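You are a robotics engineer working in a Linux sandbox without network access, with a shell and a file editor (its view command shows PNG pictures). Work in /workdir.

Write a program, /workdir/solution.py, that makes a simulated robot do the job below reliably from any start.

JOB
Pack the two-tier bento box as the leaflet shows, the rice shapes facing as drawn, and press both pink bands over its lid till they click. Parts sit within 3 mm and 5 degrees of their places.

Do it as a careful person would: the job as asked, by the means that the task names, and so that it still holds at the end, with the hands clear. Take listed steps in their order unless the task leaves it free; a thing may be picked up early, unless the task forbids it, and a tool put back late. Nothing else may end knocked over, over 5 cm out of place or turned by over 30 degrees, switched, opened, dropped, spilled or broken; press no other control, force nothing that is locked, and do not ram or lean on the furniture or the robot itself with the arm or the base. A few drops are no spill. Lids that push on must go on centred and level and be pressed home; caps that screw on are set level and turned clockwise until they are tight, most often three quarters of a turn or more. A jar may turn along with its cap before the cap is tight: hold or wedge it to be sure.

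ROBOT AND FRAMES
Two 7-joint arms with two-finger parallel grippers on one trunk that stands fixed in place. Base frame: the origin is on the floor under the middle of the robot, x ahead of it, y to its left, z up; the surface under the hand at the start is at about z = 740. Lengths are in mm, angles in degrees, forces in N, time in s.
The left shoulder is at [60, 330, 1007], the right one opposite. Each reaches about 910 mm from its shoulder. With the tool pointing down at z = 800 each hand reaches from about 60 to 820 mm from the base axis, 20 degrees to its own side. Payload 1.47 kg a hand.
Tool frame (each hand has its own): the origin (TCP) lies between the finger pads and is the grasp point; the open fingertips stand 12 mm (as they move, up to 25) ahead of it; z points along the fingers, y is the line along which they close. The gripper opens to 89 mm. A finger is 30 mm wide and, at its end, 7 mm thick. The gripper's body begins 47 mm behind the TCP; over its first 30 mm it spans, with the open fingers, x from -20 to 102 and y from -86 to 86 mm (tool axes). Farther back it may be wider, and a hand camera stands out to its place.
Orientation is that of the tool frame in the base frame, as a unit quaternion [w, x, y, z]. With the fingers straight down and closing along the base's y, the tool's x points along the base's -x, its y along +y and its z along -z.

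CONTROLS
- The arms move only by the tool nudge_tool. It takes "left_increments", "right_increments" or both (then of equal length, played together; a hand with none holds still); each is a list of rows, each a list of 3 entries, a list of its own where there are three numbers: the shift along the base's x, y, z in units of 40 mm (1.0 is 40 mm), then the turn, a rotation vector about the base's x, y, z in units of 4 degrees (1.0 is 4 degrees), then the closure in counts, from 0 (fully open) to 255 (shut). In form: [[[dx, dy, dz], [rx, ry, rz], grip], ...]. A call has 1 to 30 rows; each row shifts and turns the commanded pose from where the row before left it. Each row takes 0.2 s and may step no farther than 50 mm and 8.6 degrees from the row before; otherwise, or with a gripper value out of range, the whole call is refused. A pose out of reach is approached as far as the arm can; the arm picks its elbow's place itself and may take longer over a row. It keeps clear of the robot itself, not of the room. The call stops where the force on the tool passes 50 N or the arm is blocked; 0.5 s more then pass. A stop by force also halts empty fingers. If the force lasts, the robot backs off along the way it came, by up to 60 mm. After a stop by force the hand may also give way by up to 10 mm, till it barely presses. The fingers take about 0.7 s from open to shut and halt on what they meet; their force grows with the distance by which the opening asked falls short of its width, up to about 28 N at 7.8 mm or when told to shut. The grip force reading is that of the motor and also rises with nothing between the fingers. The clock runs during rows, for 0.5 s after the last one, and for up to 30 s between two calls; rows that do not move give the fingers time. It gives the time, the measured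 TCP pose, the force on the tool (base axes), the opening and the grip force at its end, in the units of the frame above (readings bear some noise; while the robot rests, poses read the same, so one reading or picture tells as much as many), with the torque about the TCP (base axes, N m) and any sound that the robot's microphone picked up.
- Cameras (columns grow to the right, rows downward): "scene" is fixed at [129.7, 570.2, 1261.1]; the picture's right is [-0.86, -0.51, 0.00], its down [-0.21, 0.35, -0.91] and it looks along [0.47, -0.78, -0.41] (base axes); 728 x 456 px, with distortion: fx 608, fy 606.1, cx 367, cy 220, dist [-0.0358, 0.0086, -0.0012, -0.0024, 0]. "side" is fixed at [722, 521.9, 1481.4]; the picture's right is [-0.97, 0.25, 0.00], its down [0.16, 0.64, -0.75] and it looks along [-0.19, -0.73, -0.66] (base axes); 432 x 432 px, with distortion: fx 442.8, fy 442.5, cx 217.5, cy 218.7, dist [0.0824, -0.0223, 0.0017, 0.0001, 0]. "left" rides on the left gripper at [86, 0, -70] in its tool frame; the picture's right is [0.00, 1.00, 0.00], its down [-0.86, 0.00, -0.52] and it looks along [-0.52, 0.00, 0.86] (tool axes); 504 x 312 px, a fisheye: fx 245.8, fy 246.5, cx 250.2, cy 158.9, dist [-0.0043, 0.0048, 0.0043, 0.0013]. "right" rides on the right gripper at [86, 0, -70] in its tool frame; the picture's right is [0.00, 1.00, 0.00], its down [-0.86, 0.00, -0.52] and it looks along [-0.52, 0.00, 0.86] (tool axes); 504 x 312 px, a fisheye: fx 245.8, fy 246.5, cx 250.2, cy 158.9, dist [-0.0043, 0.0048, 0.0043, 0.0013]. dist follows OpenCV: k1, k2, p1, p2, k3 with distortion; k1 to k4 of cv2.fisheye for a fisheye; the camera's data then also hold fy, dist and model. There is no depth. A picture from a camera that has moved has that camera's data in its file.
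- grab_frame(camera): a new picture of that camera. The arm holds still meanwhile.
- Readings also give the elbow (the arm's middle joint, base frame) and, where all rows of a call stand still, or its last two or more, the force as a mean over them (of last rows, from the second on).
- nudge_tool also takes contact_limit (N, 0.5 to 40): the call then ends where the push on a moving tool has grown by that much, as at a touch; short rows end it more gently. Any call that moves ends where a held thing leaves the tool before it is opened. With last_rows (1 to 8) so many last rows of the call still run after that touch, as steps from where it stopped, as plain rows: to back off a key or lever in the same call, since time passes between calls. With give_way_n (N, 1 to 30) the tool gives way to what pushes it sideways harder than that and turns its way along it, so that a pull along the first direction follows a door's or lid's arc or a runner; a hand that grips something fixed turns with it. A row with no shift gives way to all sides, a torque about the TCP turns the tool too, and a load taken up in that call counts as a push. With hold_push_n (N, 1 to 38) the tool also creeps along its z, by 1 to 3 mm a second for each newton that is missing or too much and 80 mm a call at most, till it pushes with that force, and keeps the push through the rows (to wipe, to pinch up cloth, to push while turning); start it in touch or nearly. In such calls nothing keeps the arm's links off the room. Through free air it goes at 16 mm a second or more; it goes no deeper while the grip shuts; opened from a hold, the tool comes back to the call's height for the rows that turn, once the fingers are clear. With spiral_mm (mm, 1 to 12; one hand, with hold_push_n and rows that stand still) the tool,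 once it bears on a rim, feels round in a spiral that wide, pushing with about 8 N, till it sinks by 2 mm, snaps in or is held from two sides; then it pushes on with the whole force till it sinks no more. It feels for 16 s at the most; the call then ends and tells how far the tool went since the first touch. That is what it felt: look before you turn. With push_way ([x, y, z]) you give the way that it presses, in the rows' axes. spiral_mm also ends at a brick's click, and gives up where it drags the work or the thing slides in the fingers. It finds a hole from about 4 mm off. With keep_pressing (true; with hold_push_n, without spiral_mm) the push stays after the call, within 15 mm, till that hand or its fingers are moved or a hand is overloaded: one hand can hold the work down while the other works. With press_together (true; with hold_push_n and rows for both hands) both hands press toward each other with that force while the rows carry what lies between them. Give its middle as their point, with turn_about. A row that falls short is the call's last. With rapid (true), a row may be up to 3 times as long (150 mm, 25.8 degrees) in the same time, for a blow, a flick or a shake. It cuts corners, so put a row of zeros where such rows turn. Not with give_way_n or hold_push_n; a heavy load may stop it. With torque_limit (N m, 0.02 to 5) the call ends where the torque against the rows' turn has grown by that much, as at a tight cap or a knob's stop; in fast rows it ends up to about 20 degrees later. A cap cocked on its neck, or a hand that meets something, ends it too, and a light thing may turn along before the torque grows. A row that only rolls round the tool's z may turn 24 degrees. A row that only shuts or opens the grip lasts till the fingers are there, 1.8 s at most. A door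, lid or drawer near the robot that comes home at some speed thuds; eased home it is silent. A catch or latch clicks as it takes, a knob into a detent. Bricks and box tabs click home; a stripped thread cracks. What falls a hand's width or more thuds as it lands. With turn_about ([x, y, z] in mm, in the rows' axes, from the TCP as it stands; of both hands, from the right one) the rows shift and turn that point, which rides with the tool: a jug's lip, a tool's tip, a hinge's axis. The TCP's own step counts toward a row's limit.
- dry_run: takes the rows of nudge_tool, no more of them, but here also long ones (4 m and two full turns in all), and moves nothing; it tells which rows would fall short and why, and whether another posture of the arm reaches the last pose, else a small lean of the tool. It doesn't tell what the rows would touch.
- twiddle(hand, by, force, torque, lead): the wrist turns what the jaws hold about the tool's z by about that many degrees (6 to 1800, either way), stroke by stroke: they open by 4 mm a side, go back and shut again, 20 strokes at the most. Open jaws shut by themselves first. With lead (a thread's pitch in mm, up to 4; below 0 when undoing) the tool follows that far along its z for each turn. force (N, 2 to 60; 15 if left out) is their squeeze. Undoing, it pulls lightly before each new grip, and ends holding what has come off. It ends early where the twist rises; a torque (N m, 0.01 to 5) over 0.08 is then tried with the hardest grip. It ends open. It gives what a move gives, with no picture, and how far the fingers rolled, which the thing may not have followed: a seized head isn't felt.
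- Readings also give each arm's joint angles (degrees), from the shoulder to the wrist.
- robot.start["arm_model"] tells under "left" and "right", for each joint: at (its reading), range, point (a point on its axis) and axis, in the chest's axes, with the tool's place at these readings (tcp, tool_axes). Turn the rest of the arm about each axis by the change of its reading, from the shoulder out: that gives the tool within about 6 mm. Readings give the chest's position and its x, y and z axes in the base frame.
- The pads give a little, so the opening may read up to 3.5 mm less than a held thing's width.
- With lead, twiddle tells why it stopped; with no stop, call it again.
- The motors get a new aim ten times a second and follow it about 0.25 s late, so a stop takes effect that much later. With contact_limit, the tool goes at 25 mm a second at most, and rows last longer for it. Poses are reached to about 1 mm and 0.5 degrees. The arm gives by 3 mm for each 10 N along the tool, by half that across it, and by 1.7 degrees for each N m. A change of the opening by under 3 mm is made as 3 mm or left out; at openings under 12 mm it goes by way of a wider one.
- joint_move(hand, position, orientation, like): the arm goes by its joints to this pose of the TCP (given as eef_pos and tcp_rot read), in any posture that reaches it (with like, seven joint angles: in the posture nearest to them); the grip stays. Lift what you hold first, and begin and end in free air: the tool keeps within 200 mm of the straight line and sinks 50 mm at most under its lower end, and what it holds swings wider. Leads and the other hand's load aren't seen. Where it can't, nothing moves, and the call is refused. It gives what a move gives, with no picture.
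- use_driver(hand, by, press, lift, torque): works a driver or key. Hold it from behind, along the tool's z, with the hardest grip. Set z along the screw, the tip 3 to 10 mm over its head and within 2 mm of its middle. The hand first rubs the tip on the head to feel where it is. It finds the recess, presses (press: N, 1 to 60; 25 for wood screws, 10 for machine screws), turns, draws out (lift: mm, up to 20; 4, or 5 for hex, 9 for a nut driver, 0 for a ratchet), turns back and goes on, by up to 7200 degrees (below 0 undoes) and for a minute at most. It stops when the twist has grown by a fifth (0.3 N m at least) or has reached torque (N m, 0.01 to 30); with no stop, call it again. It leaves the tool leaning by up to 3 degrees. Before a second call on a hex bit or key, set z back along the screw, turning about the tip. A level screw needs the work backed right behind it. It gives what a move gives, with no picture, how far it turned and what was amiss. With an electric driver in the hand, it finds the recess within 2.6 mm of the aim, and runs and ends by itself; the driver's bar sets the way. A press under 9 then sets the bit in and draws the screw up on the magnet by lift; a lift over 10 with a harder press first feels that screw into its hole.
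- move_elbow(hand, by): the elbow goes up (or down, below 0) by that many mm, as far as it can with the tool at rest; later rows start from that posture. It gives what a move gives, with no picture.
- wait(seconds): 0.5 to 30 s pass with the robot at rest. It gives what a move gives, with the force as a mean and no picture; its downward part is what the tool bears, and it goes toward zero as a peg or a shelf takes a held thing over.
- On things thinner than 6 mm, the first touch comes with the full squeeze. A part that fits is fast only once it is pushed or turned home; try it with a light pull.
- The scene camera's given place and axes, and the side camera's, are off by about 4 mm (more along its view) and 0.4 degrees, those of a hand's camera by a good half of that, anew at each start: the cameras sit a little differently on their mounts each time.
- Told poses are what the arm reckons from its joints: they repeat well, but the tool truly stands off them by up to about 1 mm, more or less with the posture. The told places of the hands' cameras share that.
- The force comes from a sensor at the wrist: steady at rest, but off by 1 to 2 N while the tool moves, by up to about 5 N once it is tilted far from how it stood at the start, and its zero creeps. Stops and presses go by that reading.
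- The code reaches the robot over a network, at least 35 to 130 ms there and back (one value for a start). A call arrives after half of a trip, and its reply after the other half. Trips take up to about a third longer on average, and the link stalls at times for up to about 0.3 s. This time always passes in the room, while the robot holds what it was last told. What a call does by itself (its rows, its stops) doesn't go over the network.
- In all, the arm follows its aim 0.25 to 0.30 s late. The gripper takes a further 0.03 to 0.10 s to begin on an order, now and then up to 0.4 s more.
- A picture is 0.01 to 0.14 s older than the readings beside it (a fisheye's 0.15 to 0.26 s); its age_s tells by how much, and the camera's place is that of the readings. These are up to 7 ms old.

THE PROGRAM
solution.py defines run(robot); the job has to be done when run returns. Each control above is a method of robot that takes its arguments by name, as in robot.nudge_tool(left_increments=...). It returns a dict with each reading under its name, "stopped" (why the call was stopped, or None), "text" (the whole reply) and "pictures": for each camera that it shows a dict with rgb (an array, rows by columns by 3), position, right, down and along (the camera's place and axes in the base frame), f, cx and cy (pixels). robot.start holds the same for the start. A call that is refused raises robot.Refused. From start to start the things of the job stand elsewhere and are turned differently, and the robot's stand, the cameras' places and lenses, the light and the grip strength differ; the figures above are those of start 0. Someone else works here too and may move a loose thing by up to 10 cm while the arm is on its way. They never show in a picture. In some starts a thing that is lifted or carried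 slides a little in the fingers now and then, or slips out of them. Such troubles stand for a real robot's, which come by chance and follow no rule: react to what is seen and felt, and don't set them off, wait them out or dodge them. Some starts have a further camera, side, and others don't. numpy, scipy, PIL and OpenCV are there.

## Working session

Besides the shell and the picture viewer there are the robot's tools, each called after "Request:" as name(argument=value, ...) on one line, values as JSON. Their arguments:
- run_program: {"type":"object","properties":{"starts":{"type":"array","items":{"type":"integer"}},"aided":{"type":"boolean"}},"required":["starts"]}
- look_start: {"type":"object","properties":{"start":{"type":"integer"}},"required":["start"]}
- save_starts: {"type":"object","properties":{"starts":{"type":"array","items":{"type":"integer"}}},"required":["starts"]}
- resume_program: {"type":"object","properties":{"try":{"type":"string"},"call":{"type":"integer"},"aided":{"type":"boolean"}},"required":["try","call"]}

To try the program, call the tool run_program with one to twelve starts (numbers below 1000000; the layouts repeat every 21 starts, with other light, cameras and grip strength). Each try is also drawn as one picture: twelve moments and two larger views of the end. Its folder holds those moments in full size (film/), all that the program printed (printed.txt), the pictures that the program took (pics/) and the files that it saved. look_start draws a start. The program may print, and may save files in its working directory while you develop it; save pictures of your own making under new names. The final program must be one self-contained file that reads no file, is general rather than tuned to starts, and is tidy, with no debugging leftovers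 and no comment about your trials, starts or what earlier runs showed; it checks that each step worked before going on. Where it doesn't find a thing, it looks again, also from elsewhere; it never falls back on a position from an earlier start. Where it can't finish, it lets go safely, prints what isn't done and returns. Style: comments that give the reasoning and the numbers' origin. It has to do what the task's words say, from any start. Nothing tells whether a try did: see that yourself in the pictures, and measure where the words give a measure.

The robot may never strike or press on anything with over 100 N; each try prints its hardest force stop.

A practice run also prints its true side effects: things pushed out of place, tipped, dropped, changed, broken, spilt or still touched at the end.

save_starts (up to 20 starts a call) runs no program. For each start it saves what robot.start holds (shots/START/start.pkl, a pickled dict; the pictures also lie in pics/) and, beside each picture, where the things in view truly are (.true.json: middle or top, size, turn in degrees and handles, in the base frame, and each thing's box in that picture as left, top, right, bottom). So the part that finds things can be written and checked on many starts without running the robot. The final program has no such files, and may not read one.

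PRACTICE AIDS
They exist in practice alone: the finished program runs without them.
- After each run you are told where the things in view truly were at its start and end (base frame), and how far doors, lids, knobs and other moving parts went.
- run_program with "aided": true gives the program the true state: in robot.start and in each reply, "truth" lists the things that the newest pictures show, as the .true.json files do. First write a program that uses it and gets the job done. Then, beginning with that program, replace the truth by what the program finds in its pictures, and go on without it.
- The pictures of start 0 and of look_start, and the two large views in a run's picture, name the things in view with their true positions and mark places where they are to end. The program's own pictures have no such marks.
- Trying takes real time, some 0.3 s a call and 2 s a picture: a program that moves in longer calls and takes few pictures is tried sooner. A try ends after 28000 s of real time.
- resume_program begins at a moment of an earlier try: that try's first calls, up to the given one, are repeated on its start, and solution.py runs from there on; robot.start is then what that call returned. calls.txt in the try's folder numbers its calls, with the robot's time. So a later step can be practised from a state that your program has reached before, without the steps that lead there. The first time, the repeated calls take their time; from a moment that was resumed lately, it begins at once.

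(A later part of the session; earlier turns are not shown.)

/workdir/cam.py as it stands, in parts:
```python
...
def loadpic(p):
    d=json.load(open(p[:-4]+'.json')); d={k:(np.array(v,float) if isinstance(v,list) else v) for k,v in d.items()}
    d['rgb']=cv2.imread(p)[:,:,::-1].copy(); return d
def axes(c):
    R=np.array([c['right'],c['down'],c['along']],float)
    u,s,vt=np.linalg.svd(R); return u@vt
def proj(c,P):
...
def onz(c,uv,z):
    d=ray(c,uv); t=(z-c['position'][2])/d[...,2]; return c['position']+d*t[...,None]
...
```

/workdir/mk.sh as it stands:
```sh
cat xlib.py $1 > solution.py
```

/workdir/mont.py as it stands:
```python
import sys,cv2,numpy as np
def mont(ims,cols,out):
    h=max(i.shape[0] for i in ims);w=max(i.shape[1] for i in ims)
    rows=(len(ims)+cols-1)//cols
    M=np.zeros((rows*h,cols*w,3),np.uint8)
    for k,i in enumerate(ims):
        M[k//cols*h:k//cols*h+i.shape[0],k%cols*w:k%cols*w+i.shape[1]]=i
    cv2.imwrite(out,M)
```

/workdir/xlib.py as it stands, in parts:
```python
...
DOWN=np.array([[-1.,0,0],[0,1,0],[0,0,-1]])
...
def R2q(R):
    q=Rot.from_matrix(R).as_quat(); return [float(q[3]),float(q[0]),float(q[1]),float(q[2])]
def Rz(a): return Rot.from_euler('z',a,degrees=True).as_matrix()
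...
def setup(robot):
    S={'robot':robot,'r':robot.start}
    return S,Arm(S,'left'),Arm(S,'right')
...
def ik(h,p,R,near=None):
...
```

Request:
run_program(starts=[0], aided=true)

```text
start 0: the program ran to its end; ended at 108 s after 99 calls; force stops 0; side effects: none; picture: runs/007_start0/film.png
truly, at the start (base frame, mm): bento box middle [670.0, -225.0, 763.0], turned -90.0 degrees; upper bento tier middle [762.0, 23.0, 766.0], turned 99.0 degrees; bento lid middle [794.0, -211.0, 760.0], turned -90.0 degrees; green divider middle [504.0, 0.0, 764.0], turned -82.0 degrees; green divider middle [509.0, -39.0, 764.0], turned -82.0 degrees; green divider middle [515.0, -79.0, 764.0], turned -82.0 degrees; green divider middle [520.0, -119.0, 764.0], turned -82.0 degrees; heart onigiri middle [647.0, -405.0, 762.0], turned 13.0 degrees; heart onigiri middle [379.0, -505.0, 753.0], turned -75.0 degrees; triangle onigiri middle [527.0, -314.0, 753.0], turned -70.0 degrees; orange food cup middle [371.0, -341.0, 750.0], turned 97.0 degrees; omelette roll middle [649.0, -483.0, 762.0], turned -76.0 degrees; orange food cup middle [752.0, -361.0, 759.0], turned -114.0 degrees; omelette roll middle [536.0, -462.0, 762.0], turned -120.0 degrees; cherry tomato middle [447.0, -453.0, 752.0], turned -81.0 degrees; meatball middle [743.0, -566.0, 752.0], turned -60.0 degrees
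truly, at the end (base frame, mm): bento box middle [648.0, -158.0, 763.0], turned -91.0 degrees; upper bento tier middle [762.0, 23.0, 766.0], turned 99.0 degrees; bento lid middle [794.0, -211.0, 760.0], turned -90.0 degrees; green divider middle [504.0, 0.0, 764.0], turned -82.0 degrees; green divider middle [509.0, -39.0, 764.0], turned -82.0 degrees; green divider middle [515.0, -79.0, 764.0], turned -82.0 degrees; green divider middle [520.0, -119.0, 764.0], turned -82.0 degrees; heart onigiri middle [647.0, -405.0, 762.0], turned 13.0 degrees; heart onigiri middle [379.0, -505.0, 753.0], turned -75.0 degrees; triangle onigiri middle [527.0, -314.0, 753.0], turned -70.0 degrees; orange food cup middle [371.0, -341.0, 750.0], turned 97.0 degrees; omelette roll middle [649.0, -483.0, 762.0], turned -76.0 degrees; orange food cup middle [752.0, -361.0, 759.0], turned -114.0 degrees; omelette roll middle [536.0, -462.0, 762.0], turned -120.0 degrees; cherry tomato middle [447.0, -453.0, 752.0], turned -81.0 degrees; meatball middle [743.0, -566.0, 752.0], turned -60.0 degrees
0.4] w=88.8 gf=0.0 stop=None q=[53.0, -13.4, -18.7, 149.8, -6.1, 43.0, -35.6] real=1.2
look right real=0.7
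right t=80.3 p=[ 350.3 -130.8  859.7] rv=[ -0.2   0.1 -44.9] F=[-0.4  0.1 -0.3] w=88.8 gf=0.0 stop=None q=[62.5, -14.4, -28.3, 149.5, -9.9, 43.8, -93.0] real=1.1
look right real=0.5
right t=81.9 p=[ 349.8 -130.2  860.4] rv=[ -0.3   0.  -15.2] F=[0.  0.  0.2] w=88.8 gf=0.0 stop=None q=[65.8, -14.9, -31.6, 149.4, -11.4, 44.2, -121.4] real=0.7
look right real=0.5
right t=83.4 p=[ 349.5 -130.1  950. ] rv=[  0.3   0.  -14.8] F=[-0.5  0.4  0.4] w=88.8 gf=0.1 stop=None q=[64.2, -24.9, -27.2, 141.3, -12.3, 61.4, -120.1] real=0.6
look right real=0.7
right t=85.0 p=[ 350.3 -129.6  949.8] rv=[  0.    0.1 -45. ] F=[0.  0.6 0.1] w=88.8 gf=0.1 stop=None q=[58.3, -23.4, -21.8, 141.1, -9.6, 61.1, -92.2] real=0.7
look right real=0.5
right t=87.4 p=[ 350.4 -130.9  949.8] rv=[  -0.    -0.  -105.3] F=[-0.4  0.7  0.1] w=88.8 gf=0.0 stop=None q=[48.6, -22.3, -13.1, 141.3, -5.6, 60.7, -35.5] real=1.1
look right real=0.5
right t=89.9 p=[ 350.  -129.6  949.9] rv=[  -0.2   -0.  -164.8] F=[-0.4  0.2 -0.1] w=88.8 gf=0.1 stop=None q=[39.9, -21.7, -4.9, 141.2, -2.0, 60.5, 21.1] real=1.1
look right real=0.7
right t=92.3 p=[ 350.3 -130.8  950.2] rv=[ 0.000e+00 -1.000e-01  1.347e+02] F=[-0.3  0.7  0. ] w=88.8 gf=0.0 stop=None q=[29.0, -21.9, 5.0, 141.4, 2.3, 60.4, 77.9] real=1.1
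look right real=0.6
right t=94.7 p=[ 350.4 -129.9  950.1] rv=[ 0.  -0.1 75.4] F=[-0.2  0.  -0.1] w=88.8 gf=0.1 stop=None q=[20.6, -22.3, 12.8, 141.3, 5.7, 60.6, 134.3] real=1.1
look right real=0.6
ik [12.9 33.5 -0.9 81.7  0.5 64.8 12. ]
jm right 98.2 [ 669.6 -197.   899.9] [12.0, 33.3, 0.3, 82.0, 0.1, 64.6, 12.1] None
right t=99.4 p=[ 670.2 -197.5  820.1] rv=[  -0.2   -0.7 -179.9] F=[-0.1  0.  -0.5] w=88.8 gf=0.1 stop=None q=[12.3, 38.9, 0.1, 86.4, -0.5, 54.9, 12.5] real=1.0
look right real=0.5
right t=100.6 p=[ 670.  -196.9  899.6] rv=[ -0.4  -0.4 179.4] F=[-0.1 -0.2 -0.2] w=88.8 gf=0.0 stop=None q=[12.1, 33.2, 0.2, 82.2, 0.0, 64.3, 12.7] real=0.5
ik [   6.6   33.7    7.7   81.7   -4.7   64.9 -165. ]
jm right 104.9 [ 669.8 -196.9  899.6] [5.3, 33.9, 9.6, 81.6, -6.1, 65.1, -163.9] None
right t=106.2 p=[ 669.6 -197.2  820. ] rv=[0.3 0.1 0.3] F=[-0.3  0.3  0.4] w=88.8 gf=0.0 stop=None q=[4.7, 39.1, 9.7, 86.7, -7.2, 54.8, -163.8] real=0.8
look right real=0.5
right t=107.6 p=[ 669.8 -196.6  900.3] rv=[ 0.  -0.3 -0.2] F=[ 0.1  0.  -0.4] w=88.8 gf=0.0 stop=None q=[6.2, 33.4, 8.3, 82.2, -5.2, 64.5, -164.4] real=0.7
```

```bash
cd /workdir; d=$(ls -d runs/*|tail -1); echo $d; grep -v '^look' $d/printed.txt | sed 's/ real=.*//; s/right //; s/stop=None//' | awk '{ if (NR>4 && NR<52) sub(/q=.*/,""); print}' | cut -c1-200
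```

```text
runs/007_start0
ik [  3.6 -26.3   1.2 136.6   0.6  69.7  94.5]
jm left 5.4 [ 400.   299.6 1000.1] [1.7, -26.3, 2.9, 136.5, 1.4, 69.8, 93.9] None
ik [ 3.430e+01 -1.760e+01  3.000e-01  1.466e+02  1.000e-01  5.100e+01
  3.450e+01]
jm 8.2 [ 350.  -129.9  900. ] [32.8, -17.5, 1.9, 146.5, 0.4, 51.2, 34.4] None
small steps
t=9.1 p=[ 349.9 -130.1  900. ] rv=[  0.    0.4 179.8] F=[-0.1 -0.2 -0.5] w=88.8 gf=0.0  
t=10.0 p=[ 349.9 -130.   900. ] rv=[  0.    0.4 179.8] F=[-0.1 -0.3 -0.3] w=88.8 gf=0.1  
t=10.9 p=[ 349.9 -130.1  900. ] rv=[  0.    0.4 179.8] F=[ 0.  -0.3 -0.5] w=88.8 gf=0.0  
t=11.8 p=[ 349.9 -130.1  900. ] rv=[  0.    0.4 179.8] F=[ 0.  -0.3 -0.4] w=88.8 gf=0.0  
t=12.7 p=[ 350.2 -128.6  900. ] rv=[  0.    0.4 179.8] F=[-0.2 -0.4 -0.2] w=88.8 gf=0.1  
t=13.6 p=[ 350.2 -128.7  899.9] rv=[  0.    0.4 179.8] F=[-0.2 -0.3 -0.1] w=88.8 gf=0.0  
t=14.5 p=[ 350.2 -128.7  900. ] rv=[  0.    0.4 179.8] F=[-0.3 -0.3 -0.1] w=88.8 gf=0.0  
t=15.4 p=[ 350.2 -128.7  900. ] rv=[  0.    0.4 179.8] F=[-0.2 -0.4  0. ] w=88.8 gf=0.1  
t=16.3 p=[ 350.2 -128.7  900. ] rv=[  0.    0.4 179.8] F=[-0.1 -0.4 -0.2] w=88.8 gf=0.1  
t=17.1 p=[ 350.2 -128.7  900. ] rv=[  0.    0.4 179.8] F=[-0.2 -0.3 -0.1] w=88.8 gf=0.2  
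t=18.0 p=[ 350.2 -128.7  900. ] rv=[  0.    0.4 179.8] F=[-0.1 -0.3  0. ] w=88.8 gf=0.1  
t=18.9 p=[ 350.2 -128.7  900. ] rv=[  0.    0.4 179.8] F=[-0.2 -0.4 -0.1] w=88.8 gf=0.0  
t=19.8 p=[ 350.2 -128.7  900. ] rv=[  0.    0.4 179.8] F=[ 0.  -0.4 -0.1] w=88.8 gf=0.0  
t=20.7 p=[ 349.7 -129.9  899.9] rv=[  0.    0.4 179.8] F=[-0.1 -0.1  0.1] w=88.8 gf=0.1  
t=21.6 p=[ 349.7 -129.8  900. ] rv=[  0.    0.4 179.8] F=[-0.2 -0.1  0. ] w=88.8 gf=0.0  
t=22.5 p=[ 349.7 -129.8  900. ] rv=[  0.    0.4 179.8] F=[-0.1 -0.1  0. ] w=88.8 gf=0.2  
t=23.4 p=[ 349.7 -129.8  900. ] rv=[  0.    0.4 179.8] F=[-0.1  0.   0. ] w=88.8 gf=0.3  
t=24.3 p=[ 349.7 -129.8  900. ] rv=[  0.    0.4 179.8] F=[-0.1 -0.1  0. ] w=88.8 gf=0.0  
t=25.1 p=[ 349.7 -129.8  900. ] rv=[  0.    0.4 179.8] F=[-0.2 -0.1  0. ] w=88.8 gf=0.0  
t=26.0 p=[ 349.7 -129.8  900. ] rv=[  -0.    -0.4 -179.7] F=[-0.2  0.1  0.2] w=88.8 gf=0.0  
t=26.9 p=[ 350.9 -129.4  899. ] rv=[  -0.    -0.4 -179.7] F=[0.1 0.  0.2] w=88.8 gf=0.1  
t=27.8 p=[ 350.7 -129.5  898.9] rv=[  -0.    -0.4 -179.7] F=[ 0.1 -0.1  0.2] w=88.8 gf=0.1  
t=28.7 p=[ 351.  -130.2  899.2] rv=[  -0.    -0.4 -179.1] F=[ 0.1 -0.2  0.2] w=88.8 gf=0.0  
t=29.6 p=[ 351.  -130.2  899.2] rv=[  -0.    -0.4 -179.2] F=[ 0.2 -0.1  0.2] w=88.8 gf=0.0  
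t=30.5 p=[ 351.2 -130.1  897.8] rv=[  -0.    -0.4 -178.7] F=[0.2 0.  0.4] w=88.8 gf=0.0  
grip
t=31.6 p=[ 351.2 -130.2  897.8] rv=[  -0.    -0.4 -178.7] F=[0.2 0.  0.3] w=72.0 gf=0.1  
t=33.0 p=[ 351.2 -130.2  897.8] rv=[  -0.    -0.4 -178.7] F=[ 0.2 -0.1  0.3] w=54.0 gf=0.1  
t=34.2 p=[ 351.2 -130.2  897.8] rv=[  -0.    -0.4 -178.7] F=[ 0.2 -0.1  0.3] w=43.9 gf=0.1  
t=35.4 p=[ 351.2 -130.2  897.8] rv=[  -0.    -0.4 -178.7] F=[ 0.2 -0.2  0.2] w=36.7 gf=0.1  
t=36.6 p=[ 351.2 -130.2  897.8] rv=[  -0.    -0.4 -178.7] F=[0.2 0.  0.3] w=30.0 gf=0.1  
t=37.9 p=[ 351.2 -130.2  897.8] rv=[  -0.    -0.4 -178.7] F=[ 0.1 -0.1  0.3] w=18.7 gf=0.1  
t=39.1 p=[ 351.2 -130.2  897.8] rv=[  -0.    -0.4 -178.7] F=[ 0.2 -0.1  0.2] w=7.9 gf=0.1  
t=40.3 p=[ 351.2 -130.2  897.8] rv=[  -0.    -0.4 -178.7] F=[0.2 0.  0.1] w=0.0 gf=22.3  
t=41.5 p=[ 351.2 -130.2  897.8] rv=[  -0.    -0.4 -178.7] F=[ 0.4 -0.1  0.1] w=18.7 gf=0.0  
t=42.9 p=[ 351.2 -130.2  897.8] rv=[  -0.    -0.4 -178.7] F=[0.3 0.  0.2] w=36.7 gf=0.0  
t=44.1 p=[ 351.2 -130.2  897.8] rv=[  -0.    -0.4 -178.7] F=[0.2 0.  0.2] w=54.0 gf=0.2  
t=45.5 p=[ 351.2 -130.2  897.8] rv=[  -0.    -0.4 -178.7] F=[ 0.2 -0.1  0.2] w=88.8 gf=0.0  
touch
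t=46.5 p=[ 351.2 -130.2  897.8] rv=[  -0.    -0.4 -178.7] F=[ 0.3 -0.1  0.2] w=88.8 gf=0.0  
t=48.0 p=[ 351.2 -130.1  775.1] rv=[   0.2    0.5 -180. ] F=[-0.3  0.2 -0.4] w=88.8 gf=0.1  
t=51.5 p=[ 349.8 -129.9  752.6] rv=[  -0.4    0.2 -179.9] F=[-0.2  0.2  0.7] w=88.8 gf=0.4 stop=stopped in row 14 (right hand): the force on the tool changed by as much as was asked; the commanded pos
time_s: 51.5
left_eef_pos: [400.0, 299.6, 1000.0]
left_tcp_rot: [-0.001, 0.707, 0.707, -0.001]
left_wrist_force: [0.1, -0.1, -0.3]
left_wrist_torque: [0.01, 0.01, 0.0]
left_grip_width: 88.8
left_grasp_force: 0.2
left_joint angles: [1.7, -26.3, 2.9, 136.5, 1.3, 69.8, 93.9]
left_elbow: [-22.9, 329.8, 1293.0]
right_eef_pos: [349.8, -129.9, 752.6]
right_tcp_rot: [-0.001, 1.0, 0.001, -0.002]
right_wrist_force: [-0.2, 0.2, 0.7]
right_wrist_torque: [-0.04, -0.04, 0.01]
right_grip_width: 88.8
right_grasp_force: 0.4
right_joint angles: [32.0, 6.1, 2.4, 153.2, 0.0, 20.7, 34.4]
right_elbow: [130.2, -284.
t=52.6 p=[ 349.8 -129.9  752.6] rv=[  -0.4    0.4 -179.9] F=[-0.1  0.1  0.6] w=88.8 gf=0.1  q=[32.0, 6.1, 2.5, 153.3, 0.0, 20.7, 34.3]
t=53.6 p=[ 349.5 -130.2  800.1] rv=[   0.2   -0.5 -179.9] F=[-0.4  0.1 -0.4] w=88.8 gf=0.1  q=[32.1, -3.4, 2.7, 152.8, -0.3, 30.6, 34.9]
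t=54.9 p=[ 349.5 -130.2  800.2] rv=[   0.2   -0.5 -180. ] F=[-0.4 -0.2 -0.4] w=40.3 gf=0.1  q=[32.0, -3.4, 2.7, 152.8, -0.3, 30.7, 34.9]
t=55.8 p=[ 349.7 -130.3  774.3] rv=[  0.4  -0.4 179.5] F=[-0.5  0.3 -0.1] w=40.3 gf=0.2  q=[31.7, 1.6, 2.8, 153.3, 0.4, 25.1, 34.6]
t=58.0 p=[ 350.  -129.6  764. ] rv=[   0.2   -0.4 -179.9] F=[-0.5 -0.3  0.4] w=40.3 gf=0.1 stop=stopped in row 7 (right hand): the force on the tool changed by as much as was asked; the commanded pose
time_s: 58.0
left_eef_pos: [400.0, 299.6, 1000.0]
left_tcp_rot: [-0.001, 0.707, 0.707, -0.001]
left_wrist_force: [0.2, 0.0, 0.0]
left_wrist_torque: [0.0, 0.05, 0.0]
left_grip_width: 88.8
left_grasp_force: 0.1
left_joint angles: [1.7, -26.3, 2.9, 136.5, 1.3, 69.8, 93.9]
left_elbow: [-22.9, 329.8, 1293.0]
right_eef_pos: [350.0, -129.6, 764.0]
right_tcp_rot: [0.002, 1.0, 0.001, 0.001]
right_wrist_force: [-0.5, -0.3, 0.4]
right_wrist_torque: [0.05, -0.09, 0.01]
right_grip_width: 40.3
right_grasp_force: 0.1
right_joint angles: [31.9, 3.7, 2.7, 153.3, -1.0, 23.0, 35.4]
right_elbow: [119.0, -290.2, 1
t=59.0 p=[ 349.9 -129.7  764. ] rv=[   0.4   -0.4 -179.9] F=[-0.5 -0.2 -0.1] w=40.3 gf=0.0  q=[31.9, 3.7, 2.7, 153.3, -1.1, 23.0, 35.5]
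t=59.9 p=[ 349.9 -130.   800. ] rv=[  -0.     0.5 -179.9] F=[-0.3  0.1 -0.3] w=40.3 gf=0.2  q=[31.5, -3.4, 3.1, 152.9, 0.8, 30.3, 33.8]
t=61.2 p=[ 349.9 -130.1  799.8] rv=[  -0.2    0.4 -179.9] F=[-0.2  0.1 -0.3] w=0.0 gf=20.9  q=[31.5, -3.3, 3.1, 152.9, 0.8, 30.4, 33.8]
t=62.1 p=[ 349.5 -129.9  774.9] rv=[  -0.4    0.4 -179.9] F=[-0.1  0.1 -0.2] w=0.0 gf=21.7  q=[31.4, 1.5, 3.2, 153.3, 0.4, 25.3, 34.1]
t=64.2 p=[ 350.1 -129.6  764.3] rv=[ -0.2   0.4 179.7] F=[-0.3  0.1  0. ] w=0.0 gf=20.7 stop=stopped in row 7 (right hand): the force on the tool changed by as much as was asked; the commanded pose no
time_s: 64.2
left_eef_pos: [400.0, 299.6, 1000.0]
left_tcp_rot: [-0.001, 0.707, 0.707, -0.001]
left_wrist_force: [0.3, 0.1, -0.4]
left_wrist_torque: [0.0, 0.05, 0.0]
left_grip_width: 88.8
left_grasp_force: 0.1
left_joint angles: [1.7, -26.3, 2.9, 136.5, 1.3, 69.8, 93.9]
left_elbow: [-22.9, 329.8, 1293.0]
right_eef_pos: [350.1, -129.6, 764.3]
right_tcp_rot: [0.002, 1.0, -0.003, 0.001]
right_wrist_force: [-0.3, 0.1, 0.0]
right_wrist_torque: [-0.02, -0.07, 0.01]
right_grip_width: 0.0
right_grasp_force: 20.7
right_joint angles: [31.4, 3.7, 3.2, 153.3, -1.1, 23.0, 36.0]
right_elbow: [119.1, -290.0,
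t=65.3 p=[ 349.9 -129.6  764.3] rv=[ -0.4   0.4 179.7] F=[-0.5  0.2 -0.3] w=0.0 gf=21.3  q=[31.4, 3.6, 3.2, 153.3, -1.1, 23.0, 36.1]
t=66.2 p=[ 349.5 -131.   800.4] rv=[  -0.     0.5 -179.9] F=[ 0.1 -0.3 -0.2] w=0.0 gf=21.0  q=[31.0, -3.5, 3.5, 153.0, 0.9, 30.4, 33.6]
t=67.7 p=[ 350.4 -130.3  800.4] rv=[  -0.2    0.4 -179.9] F=[-0.2  0.  -0.2] w=88.8 gf=0.1  q=[31.0, -3.4, 3.5, 152.8, 0.9, 30.5, 33.7]
orbit
ik [ 3.420e+01 -1.290e+01  4.000e-01  1.498e+02  1.000e-01  4.300e+01
  1.395e+02]
jm 70.6 [ 349.9 -130.   860.5] [32.7, -13.1, 1.9, 149.9, 0.5, 42.9, 139.2] None
t=73.0 p=[ 349.9 -129.9  859.2] rv=[0.00e+00 1.00e-01 1.35e+02] F=[-0.3  0.2 -0.1] w=88.8 gf=0.2  q=[38.3, -12.8, -3.7, 149.8, -1.3, 43.0, 80.6]
t=75.5 p=[ 349.9 -130.   860.5] rv=[  -0.    -0.5 -165.1] F=[-0.6  0.  -0.3] w=88.8 gf=0.1  q=[47.2, -13.1, -12.7, 149.6, -4.5, 43.4, 23.2]
t=77.9 p=[ 349.9 -129.5  859.3] rv=[ 1.000e-01 -0.000e+00 -1.051e+02] F=[-0.3  0.2 -0.4] w=88.8 gf=0.0  q=[53.0, -13.4, -18.7, 149.8, -6.1, 43.0, -35.6]
t=80.3 p=[ 350.3 -130.8  859.7] rv=[ -0.2   0.1 -44.9] F=[-0.4  0.1 -0.3] w=88.8 gf=0.0  q=[62.5, -14.4, -28.3, 149.5, -9.9, 43.8, -93.0]
t=81.9 p=[ 349.8 -130.2  860.4] rv=[ -0.3   0.  -15.2] F=[0.  0.  0.2] w=88.8 gf=0.0  q=[65.8, -14.9, -31.6, 149.4, -11.4, 44.2, -121.4]
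t=83.4 p=[ 349.5 -130.1  950. ] rv=[  0.3   0.  -14.8] F=[-0.5  0.4  0.4] w=88.8 gf=0.1  q=[64.2, -24.9, -27.2, 141.3, -12.3, 61.4, -120.1]
t=85.0 p=[ 350.3 -129.6  949.8] rv=[  0.    0.1 -45. ] F=[0.  0.6 0.1] w=88.8 gf=0.1  q=[58.3, -23.4, -21.8, 141.1, -9.6, 61.1, -92.2]
t=87.4 p=[ 350.4 -130.9  949.8] rv=[  -0.    -0.  -105.3] F=[-0.4  0.7  0.1] w=88.8 gf=0.0  q=[48.6, -22.3, -13.1, 141.3, -5.6, 60.7, -35.5]
t=89.9 p=[ 350.  -129.6  949.9] rv=[  -0.2   -0.  -164.8] F=[-0.4  0.2 -0.1] w=88.8 gf=0.1  q=[39.9, -21.7, -4.9, 141.2, -2.0, 60.5, 21.1]
t=92.3 p=[ 350.3 -130.8  950.2] rv=[ 0.000e+00 -1.000e-01  1.347e+02] F=[-0.3  0.7  0. ] w=88.8 gf=0.0  q=[29.0, -21.9, 5.0, 141.4, 2.3, 60.4, 77.9]
t=94.7 p=[ 350.4 -129.9  950.1] rv=[ 0.  -0.1 75.4] F=[-0.2  0.  -0.1] w=88.8 gf=0.1  q=[20.6, -22.3, 12.8, 141.3, 5.7, 60.6, 134.3]
ik [12.9 33.5 -0.9 81.7  0.5 64.8 12. ]
jm 98.2 [ 669.6 -197.   899.9] [12.0, 33.3, 0.3, 82.0, 0.1, 64.6, 12.1] None
t=99.4 p=[ 670.2 -197.5  820.1] rv=[  -0.2   -0.7 -179.9] F=[-0.1  0.  -0.5] w=88.8 gf=0.1  q=[12.3, 38.9, 0.1, 86.4, -0.5, 54.9, 12.5]
t=100.6 p=[ 670.  -196.9  899.6] rv=[ -0.4  -0.4 179.4] F=[-0.1 -0.2 -0.2] w=88.8 gf=0.0  q=[12.1, 33.2, 0.2, 82.2, 0.0, 64.3, 12.7]
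ik [   6.6   33.7    7.7   81.7   -4.7   64.9 -165. ]
jm 104.9 [ 669.8 -196.9  899.6] [5.3, 33.9, 9.6, 81.6, -6.1, 65.1, -163.9] None
t=106.2 p=[ 669.6 -197.2  820. ] rv=[0.3 0.1 0.3] F=[-0.3  0.3  0.4] w=88.8 gf=0.0  q=[4.7, 39.1, 9.7, 86.7, -7.2, 54.8, -163.8]
t=107.6 p=[ 669.8 -196.6  900.3] rv=[ 0.  -0.3 -0.2] F=[ 0.1  0.  -0.4] w=88.8 gf=0.0  q=[6.2, 33.4, 8.3, 82.2, -5.2, 64.5, -164.4]
```

```bash
cd /workdir; grep -m1 'stop=stopped' runs/007_start0/printed.txt | cut -c90-500; python3 - <<'E'
from mont import *
import glob
fs=sorted(glob.glob('runs/007_start0/pics/*right.png'))[1:]
print(len(fs))
ims=[cv2.imread(f) for f in fs]
mont([ims[i] for i in (1,3,6,12,17,23,24,25)],3,'v/a.png')
E
```

```text
 gf=0.4 stop=stopped in row 14 (right hand): the force on the tool changed by as much as was asked; the commanded pose now lies on the row's line, as far along as the tool got q=[32.0, 6.1, 2.4, 153.2, 0.0, 20.7, 34.4] real=1.9
26
```

View /workdir/v/a.png

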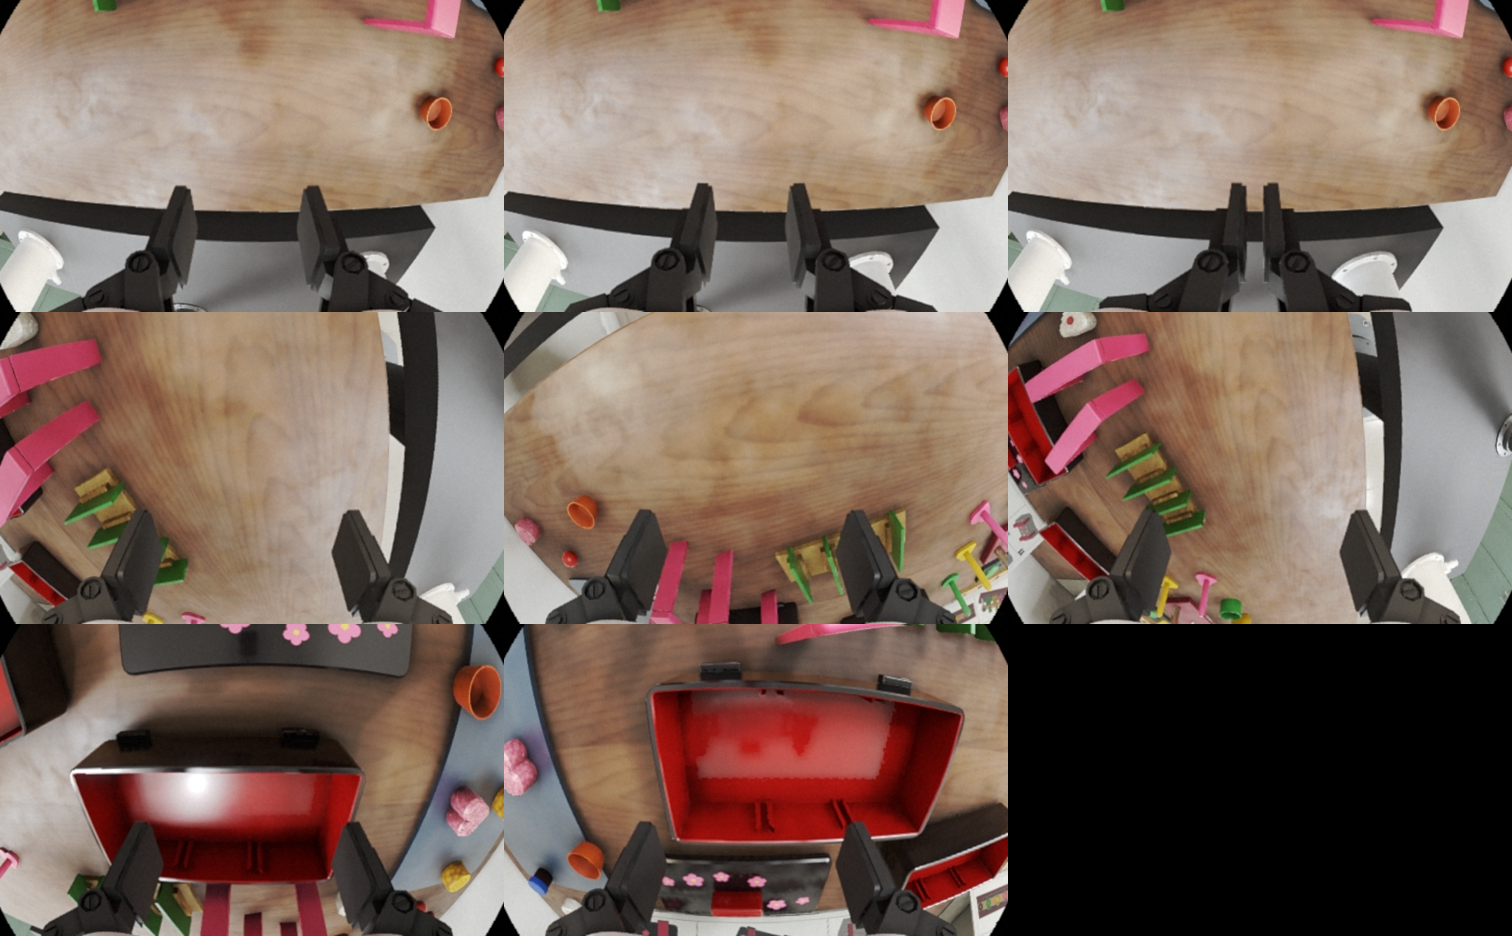

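```bash
cd /workdir; cat > cal.py <<'E'
from cam import *
from scipy.spatial.transform import Rotation as Rot
from scipy.optimize import least_squares
import glob,sys,time
def corr(c,x):
    R=axes(c); d=dict(c); d['position']=c['position']+x[:3]@R
    R2=Rot.from_rotvec(np.radians(x[3:6])).as_matrix()@R
    d['right'],d['down'],d['along']=R2
    if len(x)>6: d['f']=c['f']*(1+x[6]/100);d['fy']=c['fy']*(1+x[6]/100)
    return d
def ortho(c,o,n,res,z):
    g=np.mgrid[0:n,0:n].astype(float)
    P=np.stack([o[0]+g[1]*res,o[1]+g[0]*res,np.full((n,n),z)],-1)
    m=proj(c,P).astype(np.float32)
    gray=np.log(c['rgb'].astype(np.float32).mean(2)+5)
    im=cv2.remap(gray,m[...,0],m[...,1],cv2.INTER_CUBIC)
    u,v=m[...,0],m[...,1]
    ok=(u>30)&(u<474)&(v>3)&(v<190)
    return im,ok,P,m
def matches(cs,ctr,z,res=0.8,n=400,w=40,sr=9):
    o=np.array(ctr)-n*res/2; O=[]
    for c in cs:
        im,ok,P,m=ortho(c,o,n,res,z)
        b=cv2.GaussianBlur(im,(0,0),1.0)-cv2.GaussianBlur(im,(0,0),4)
        O.append((b,ok))
    M=[]
    for i in range(len(cs)):
      for j in range(i+1,len(cs)):
        ok=O[i][1]&O[j][1]
        for y in range(sr,n-w-sr,w*3//4):
          for x in range(sr,n-w-sr,w*3//4):
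            if not ok[y-sr:y+w+sr,x-sr:x+w+sr].all(): continue
            T=O[i][0][y:y+w,x:x+w]
            if T.std()>0.04: continue
            r=cv2.matchTemplate(O[j][0][y-sr:y+w+sr,x-sr:x+w+sr],T,cv2.TM_CCOEFF_NORMED)
            a,b=np.unravel_index(r.argmax(),r.shape)
            if r[a,b]<0.55 or min(a,b)==0 or max(a,b)==2*sr: continue
            s=r[a-1:a+2,b-1:b+2].astype(float)
            g=np.array([s[1,2]-s[1,0],s[2,1]-s[0,1]])/2
            hxy=(s[2,2]+s[0,0]-s[0,2]-s[2,0])/4
            H=-np.array([[s[1,2]+s[1,0]-2*s[1,1],hxy],[hxy,s[2,1]+s[0,1]-2*s[1,1]]])
            ev,V=np.linalg.eigh(H)
            if ev[0]<0.005: continue
            d=np.linalg.solve(H,g)
            if np.abs(d).max()>1.5: continue
            pa=o+res*(np.array([x,y])+(w-1)/2); pb=pa+res*(np.array([b,a])-sr+d)
            M.append((i,j,proj(cs[i],[*pa,z]),proj(cs[j],[*pb,z]),(V*np.sqrt(ev/0.1)).T,r[a,b]))
    return M
def solve(cs,M,z,useF=False):
    I=np.array([m[0] for m in M]);J=np.array([m[1] for m in M]);A=np.array([m[2] for m in M]);B=np.array([m[3] for m in M]);W=np.array([m[4] for m in M])
    def res(x):
        pa=np.zeros((len(M),3));pb=pa.copy()
        for k,c in enumerate(cs):
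            d=corr(c,x[:7])
            pa[I==k]=onz(d,A[I==k],z+x[7]);pb[J==k]=onz(d,B[J==k],z+x[7])
        e=np.einsum('nab,nb->na',W,(pa-pb)[:,:2])
        return np.r_[e.ravel(),x[:3]*.05,x[3:6]*.5,x[6]*(0.1 if useF else 1e3),x[7]*.1]
    s=least_squares(res,np.zeros(8),loss='soft_l1',f_scale=0.2)
    e=res(s.x)[:-8].reshape(-1,2)
    return s.x,e,I,J
if __name__=='__main__':
    fs=sorted(glob.glob('runs/007_start0/pics/*right.png'))[13:25]
    cs=[loadpic(f) for f in fs]
    t=time.time();M=matches(cs,(360,-130),740.);print(len(M),time.time()-t,np.median([m[5] for m in M]))
    np.set_printoptions(precision=2,suppress=True)
    for useF in (False,True):
        x,e,I,J=solve(cs,M,740.,useF);print(x,np.median(np.abs(e),0),time.time()-t)
    for sub in ([0,1,2,3,4,5],[6,7,8,9,10,11],[0,2,4,7,9,11],[1,3,5,6,8,10]):
        x,e,I,J=solve(cs,[m for m in M if m[0] in sub and m[1] in sub],740.);print(sub,len(e),x,np.median(np.abs(e),0))
E
python3 cal.py
```

```text
2529 1.3984620571136475 0.791262
[   5.09  -53.75   90.87    0.05    0.91   -1.63    0.   -106.22] [0.21 0.42] 1.779712200164795
[   5.07  -53.11   89.86   -0.      0.91   -1.62    0.27 -105.29] [0.21 0.42] 2.158022403717041
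[0, 1, 2, 3, 4, 5] 301 [-8.85 -1.74 46.22 -0.21 -4.97  8.13  0.    3.93] [0.17 0.3 ]
[6, 7, 8, 9, 10, 11] 871 [-6.99  8.13 48.55  0.03 -4.62  7.32  0.   63.28] [0.18 0.31]
[0, 2, 4, 7, 9, 11] 591 [  4.09 -43.99  74.75   0.01   0.58  -1.03  -0.   -87.59] [0.21 0.15]
[1, 3, 5, 6, 8, 10] 565 [  17.49  -61.76  105.9     0.29    5.24   -8.78    0.   -122.45] [0.32 0.49]
```

```bash
cd /workdir; python3 - <<'E'
s=open('cal.py').read()
s=s.replace("""            pa[I==k]=onz(d,A[I==k],z+x[7]);pb[J==k]=onz(d,B[J==k],z+x[7])
""","""            pa[I==k]=onz(d,A[I==k],z+x[7])
        for k,c in enumerate(cs):
            d=corr(c,x[:7])
            pa[J==k]=onz(c,proj(d,pa[J==k]),z);pb[J==k]=onz(c,B[J==k],z)
""")
open('cal.py','w').write(s)
E
python3 cal.py; python3 - <<'E'
from cal import *
fs=sorted(glob.glob('runs/007_start0/pics/*right.png'))[13:25]
cs=[loadpic(f) for f in fs]
M=matches(cs,(360,-130),740.)
x,e,I,J=solve(cs,M,740.)
np.set_printoptions(precision=2,suppress=True,linewidth=200)
T=np.zeros((12,12));N=T.copy()
for i in range(12):
  for j in range(12):
    k=(I==i)&(J==j)
    if k.sum()>3:T[i,j]=np.median(np.linalg.norm(e[k],axis=1));T[j,i]=k.sum()
print(T)
print([float(c['age_s']) for c in cs])
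E
```

```text
2529 1.3933613300323486 0.791262
[   2.46  -54.25   91.24    0.05   -0.01   -0.1     0.   -107.11] [0.21 0.42] 2.06634259223938
[   2.46  -54.19   91.15    0.05   -0.01   -0.1     0.02 -107.02] [0.21 0.42] 2.720613718032837
[0, 1, 2, 3, 4, 5] 301 [-28.38   3.1  -14.74   0.02  -9.74  16.     0.    -9.71] [0.18 0.18]
[6, 7, 8, 9, 10, 11] 871 [ -5.77 -13.91  -5.85   0.04  -2.45   3.7    0.   -55.46] [0.17 0.33]
[0, 2, 4, 7, 9, 11] 591 [  5.61 -42.69  72.79   0.01   1.11  -1.93  -0.   -85.21] [0.21 0.14]
[1, 3, 5, 6, 8, 10] 565 [  12.06  -67.63  113.46    0.26    3.27   -5.4     0.   -132.8 ] [0.29 0.54]
[[ 0.    0.72  0.36  0.73  0.43  0.48  0.34  0.39  0.36  0.38  0.64  0.2 ]
 [18.    0.    0.64  0.58  0.67  0.5   1.02  0.97  0.69  0.52  1.27  0.66]
 [19.   17.    0.    0.82  0.41  0.58  0.51  0.46  0.43  0.21  0.72  0.29]
 [23.   21.   19.    0.    0.6   0.23  0.52  1.18  0.94  0.87  1.26  0.79]
 [19.   18.   16.   20.    0.    0.53  0.86  0.53  0.51  0.39  0.71  0.42]
 [20.   13.   23.   17.   38.    0.    0.46  0.68  0.78  0.59  1.17  0.49]
 [35.   38.   28.   33.   46.   59.    0.    0.77  0.61  0.77  0.78  0.51]
 [35.   30.   28.   35.   53.   51.   79.    0.    0.3   0.44  0.4   0.46]
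 [40.   31.   33.   50.   34.   35.   59.   63.    0.    0.37  0.58  0.4 ]
 [40.   30.   60.   32.   26.   39.   61.   51.   54.    0.    0.71  0.31]
 [33.   57.   33.   29.   29.   26.   53.   48.   44.   55.    0.    0.74]
 [54.   30.   33.   43.   34.   35.   62.   59.   63.   64.   56.    0.  ]]
[0.236, 0.223, 0.228, 0.242, 0.223, 0.23, 0.223, 0.226, 0.217, 0.241, 0.232, 0.233]
```

```bash
cd /workdir; cat > e5.py <<'E'
class A2:
    def __init__(s,A): s.A=A
    def jump(s,p,R):
        s.p=np.array(p,float);s.R=R;q=ik(s.A.h,s.p,R)
        s.A.S['r']=s.A.S['robot'].joint_move(hand=s.A.h,position=[float(v) for v in p],orientation=R2q(R),like=[float(v) for v in q])
    def go(s,p,R,step=40,still=0,**kw):
        d=np.asarray(p,float)-s.p; rv=Rot.from_matrix(R@s.R.T).as_rotvec(degrees=True)
        n=int(max(1,np.ceil(np.linalg.norm(d)/step),np.ceil(np.linalg.norm(rv)/8)))
        rows=[[list(map(float,d/n/40)),list(map(float,rv/n/4)),int(s.A.grip)] for _ in range(n)]+[[[0,0,0],[0,0,0],int(s.A.grip)]]*still
        s.A.S['r']=s.A.S['robot'].nudge_tool(**{s.A.h+'_increments':rows},**kw);s.p=np.array(p,float);s.R=R
    def wait(s,t=.5): s.A.S['r']=s.A.S['robot'].wait(seconds=t)
    def err(s): return np.round(np.r_[s.A.p-s.p,Rot.from_matrix(s.A.R@s.R.T).as_rotvec(degrees=True)],1)
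def run(robot):
    S,L,Rr=setup(robot);l=A2(L);r=A2(Rr)
    l.jump([400,300,1000],Rz(-90)@DOWN)
    for z in (860,950):
      for yaw in (75,135,195,255,315,345)[::1 if z==860 else -1]:
        r.jump([350,-130,z],Rz(yaw)@DOWN);e=r.err();r.wait();print('J',e,r.err())
        robot.grab_frame(camera='right')
    rng=np.random.default_rng(0)
    P=np.array([670,-125,880.]);R=Rz(180)@DOWN
    r.jump(P,R)
    for step,still in ((40,0),(40,2),(3,0),(1,0)):
      E=[]
      for i in range(6):
        p=P+np.r_[rng.uniform(-1,1,2),0]
        r.go(p+[0,0,10],R);r.go(p,R,step,still);E.append(r.err())
      print(step,still,np.array(E).tolist())
E
sh mk.sh e5.py
```

```text
(no output)
```

Request:
run_program(starts=[0])

```text
start 0: the program ran to its end; ended at 107 s after 86 calls; force stops 0; side effects: none; picture: runs/008_start0/film.png
truly, at the start (base frame, mm): bento box middle [670.0, -225.0, 763.0], turned -90.0 degrees; upper bento tier middle [762.0, 23.0, 766.0], turned 99.0 degrees; bento lid middle [794.0, -211.0, 760.0], turned -90.0 degrees; green divider middle [504.0, 0.0, 764.0], turned -82.0 degrees; green divider middle [509.0, -39.0, 764.0], turned -82.0 degrees; green divider middle [515.0, -79.0, 764.0], turned -82.0 degrees; green divider middle [520.0, -119.0, 764.0], turned -82.0 degrees; heart onigiri middle [647.0, -405.0, 762.0], turned 13.0 degrees; heart onigiri middle [379.0, -505.0, 753.0], turned -75.0 degrees; triangle onigiri middle [527.0, -314.0, 753.0], turned -70.0 degrees; orange food cup middle [371.0, -341.0, 750.0], turned 97.0 degrees; omelette roll middle [649.0, -483.0, 762.0], turned -76.0 degrees; orange food cup middle [752.0, -361.0, 759.0], turned -114.0 degrees; omelette roll middle [536.0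, -462.0, 762.0], turned -120.0 degrees; cherry tomato middle [447.0, -453.0, 752.0], turned -81.0 degrees; meatball middle [743.0, -566.0, 752.0], turned -60.0 degrees
truly, at the end (base frame, mm): bento box middle [670.0, -225.0, 763.0], turned -90.0 degrees; upper bento tier middle [762.0, 23.0, 766.0], turned 99.0 degrees; bento lid middle [794.0, -211.0, 760.0], turned -90.0 degrees; green divider middle [504.0, 0.0, 764.0], turned -82.0 degrees; green divider middle [509.0, -39.0, 764.0], turned -82.0 degrees; green divider middle [515.0, -79.0, 764.0], turned -82.0 degrees; green divider middle [520.0, -119.0, 764.0], turned -82.0 degrees; heart onigiri middle [647.0, -405.0, 762.0], turned 13.0 degrees; heart onigiri middle [379.0, -505.0, 753.0], turned -75.0 degrees; triangle onigiri middle [527.0, -314.0, 753.0], turned -70.0 degrees; orange food cup middle [371.0, -341.0, 750.0], turned 97.0 degrees; omelette roll middle [649.0, -483.0, 762.0], turned -76.0 degrees; orange food cup middle [752.0, -361.0, 759.0], turned -114.0 degrees; omelette roll middle [536.0, -462.0, 762.0], turned -120.0 degrees; cherry tomato middle [447.0, -453.0, 752.0], turned -81.0 degrees; meatball middle [743.0, -566.0, 752.0], turned -60.0 degrees
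J [-0.4 -0.1  0.  -0.1  0.2  0. ] [-0.5 -0.1  0.  -0.1  0.1 -0.1]
J [ 0.5 -0.2 -0.1  0.   0.   0.1] [ 0.5 -0.2 -0.1  0.   0.  -0. ]
J [ 0.2  0.3 -0.1 -0.1  0.1 -0.1] [ 0.2  0.3 -0.1 -0.1  0.1 -0.2]
J [ 0.2  0.2  0.  -0.3  0.   0. ] [ 0.2  0.2  0.1 -0.3  0.   0. ]
J [ 0.4 -0.3  0.2 -0.1  0.  -0. ] [ 0.5 -0.3  0.2 -0.1 -0.1 -0. ]
J [ 0.3 -0.2  0.2 -0.1  0.  -0.1] [ 0.3 -0.1  0.2 -0.1  0.  -0.2]
J [-0.1 -0.1  0.2 -0.1 -0.2 -0.2] [ 0.2 -0.2  0.  -0.2  0.  -0.3]
J [ 0.1 -0.1 -0.1 -0.3 -0.  -0.2] [ 0.1  0.   0.  -0.1 -0.1 -0.1]
J [ 0.   0.  -0.1 -0.1 -0.1 -0.2] [ 0.1  0.  -0.1 -0.1 -0.1 -0.1]
J [ 0.2 -0.3 -0.2  0.2  0.   0.1] [ 0.2 -0.3 -0.2  0.2  0.   0.2]
J [ 0.2 -0.3 -0.3  0.1 -0.  -0. ] [ 0.1 -0.2 -0.3  0.1 -0.  -0. ]
J [-0.1  0.5 -0.7  0.   0.  -0.1] [ 0.   0.5 -0.6  0.   0.   0. ]
40 0 [[-0.4, 0.2, 0.3, 0.0, 0.1, -0.2], [-0.5, -0.1, 0.6, 0.0, 0.1, -0.2], [-0.1, 0.2, 0.0, 0.0, 0.1, -0.2], [0.2, 0.1, 0.2, 0.0, 0.0, -0.2], [0.1, 0.0, 0.9, 0.0, 0.0, -0.2], [0.2, -0.3, 0.3, 0.0, 0.1, -0.2]]
40 2 [[0.1, -0.1, 0.4, 0.0, 0.1, -0.2], [-0.4, -0.2, 0.2, 0.0, 0.1, -0.2], [0.5, -0.5, 0.4, 0.0, 0.1, -0.2], [0.1, -0.1, 0.3, 0.0, 0.1, -0.2], [-0.7, -0.0, 0.1, 0.0, 0.1, -0.2], [0.4, -0.1, 0.1, 0.0, 0.1, -0.2]]
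3 0 [[-0.1, 0.2, -0.3, 0.0, 0.1, -0.2], [0.0, -0.2, -0.4, 0.0, 0.1, -0.2], [-0.1, 0.3, -0.4, 0.0, 0.1, -0.2], [0.3, -0.2, -0.2, 0.0, 0.1, -0.2], [0.2, -0.1, -0.1, 0.0, 0.1, -0.2], [-0.1, 0.1, 0.0, 0.0, 0.1, -0.2]]
1 0 [[0.6, 0.6, -0.1, 0.0, 0.1, -0.2], [0.2, -0.3, -0.3, 0.0, 0.1, -0.2], [-0.0, -0.0, -0.3, 0.0, 0.1, -0.2], [0.1, -0.1, -0.1, 0.0, 0.1, -0.2], [-0.1, 0.0, 0.3, 0.0, 0.1, -0.2], [0.7, -0.0, 0.0, 0.0, 0.1, -0.2]]
```

```bash
cd /workdir; d=$(ls -d runs/*|tail -1); echo $d; python3 - $d <<'E'
from cal import *
import cal,re
s=open('cal.py').read().replace("x[7]*.1","x[7]*100");exec(s.split("if __name__")[0])
fs=sorted(glob.glob(sys.argv[1]+'/pics/*right.png'))[1:13]
cs=[loadpic(f) for f in fs]
M=matches(cs,(360,-130),740.)
np.set_printoptions(precision=2,suppress=True,linewidth=200)
for useF in (False,True):
    x,e,I,J=solve(cs,M,740.,useF);print(x,np.median(np.abs(e),0))
for sub in ([0,1,2,3,4,5],[6,7,8,9,10,11],[0,2,4,7,9,11],[1,3,5,6,8,10]):
    x,e,I,J=solve(cs,[m for m in M if m[0] in sub and m[1] in sub],740.);print(sub,len(e),x,np.median(np.abs(e),0))
x,e,I,J=solve(cs,M,740.)
T=np.zeros((12,12));N=T.copy()
for i in range(12):
  for j in range(12):
    k=(I==i)&(J==j)
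    if k.sum()>3:T[i,j]=np.median(np.linalg.norm(e[k],axis=1));T[j,i]=k.sum()
print(T)
E
```

```text
runs/008_start0
[ 3.    1.56 -1.59  0.02  0.23 -0.71  0.   -0.  ] [0.3  0.37]
[ 2.53  1.78 -2.09 -0.06  0.07 -0.46  0.46 -0.  ] [0.3  0.35]
[0, 1, 2, 3, 4, 5] 311 [ 4.4   0.61  6.39  0.01  0.79 -1.73  0.   -0.  ] [0.16 0.12]
[6, 7, 8, 9, 10, 11] 905 [ 0.15  2.65 -3.63 -0.08 -0.76  0.88  0.   -0.  ] [0.15 0.17]
[0, 2, 4, 7, 9, 11] 611 [ 36.16   8.02   3.05   0.06  12.13 -20.29   0.    -0.  ] [0.34 0.29]
[1, 3, 5, 6, 8, 10] 597 [-40.53  10.03   4.88  -0.01 -15.49  25.05   0.     0.  ] [0.35 0.42]
[[ 0.    0.31  0.33  0.2   0.37  0.21  0.9   0.69  0.75  0.95  1.16  0.85]
 [19.    0.    0.16  0.21  0.2   0.4   1.01  0.61  0.82  0.98  1.11  0.88]
 [20.   17.    0.    0.21  0.2   0.31  0.87  0.57  0.68  0.8   0.99  0.84]
 [23.   21.   19.    0.    0.13  0.28  0.78  0.58  0.82  1.01  0.88  0.86]
 [19.   18.   15.   20.    0.    0.31  0.84  0.62  0.85  1.05  1.02  0.96]
 [21.   17.   25.   19.   38.    0.    0.98  0.74  0.94  0.99  1.06  0.99]
 [37.   43.   29.   35.   46.   60.    0.    0.34  0.26  0.34  0.33  0.27]
 [39.   32.   30.   37.   53.   54.   80.    0.    0.27  0.38  0.44  0.31]
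 [39.   32.   33.   53.   34.   34.   59.   62.    0.    0.3   0.32  0.2 ]
 [42.   33.   58.   33.   29.   43.   67.   55.   57.    0.    0.26  0.21]
 [34.   58.   34.   31.   23.   29.   57.   48.   49.   60.    0.    0.26]
 [53.   29.   35.   42.   34.   36.   63.   61.   64.   68.   55.    0.  ]]
```

```bash
cd /workdir; python3 - <<'E'
from cam import *
from mont import *
import glob
fs=sorted(glob.glob('runs/007_start0/pics/*right.png'))[1:]
out=[]
for f,w,tip,box in ((fs[11],88.8,12.5,(40,190,200,312)),(fs[3],36.7,24,(130,175,290,297)),(fs[6],7.9,24.3,(170,175,330,297))):
    c=loadpic(f)
    c['position']=np.array([86,0,-70.]);a=np.arcsin(0.5174)
    c['right']=np.array([0,1.,0]);c['down']=np.array([-np.cos(a),0,-np.sin(a)]);c['along']=np.array([-np.sin(a),0,np.cos(a)])
    im=(255*(c['rgb'][box[1]:box[3],box[0]:box[2],::-1]/255.)**0.55).astype(np.uint8)
    k=6;im=cv2.resize(im,None,fx=k,fy=k,interpolation=cv2.INTER_CUBIC)
    for s in(-1,1):
      for x in (-15,15):
        for y in (0,7):
          for z in np.arange(0,61,10):
            u=(proj(c,[x,s*(w/2+y),tip-z])-box[:2]+.5)*k-.5
            cv2.circle(im,(int(u[0]),int(u[1])),2,(0,0,255) if y==0 else (0,255,0),-1)
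    out.append(im)
mont(out,2,'v/a.png')
E
```

```text
(no output)
```

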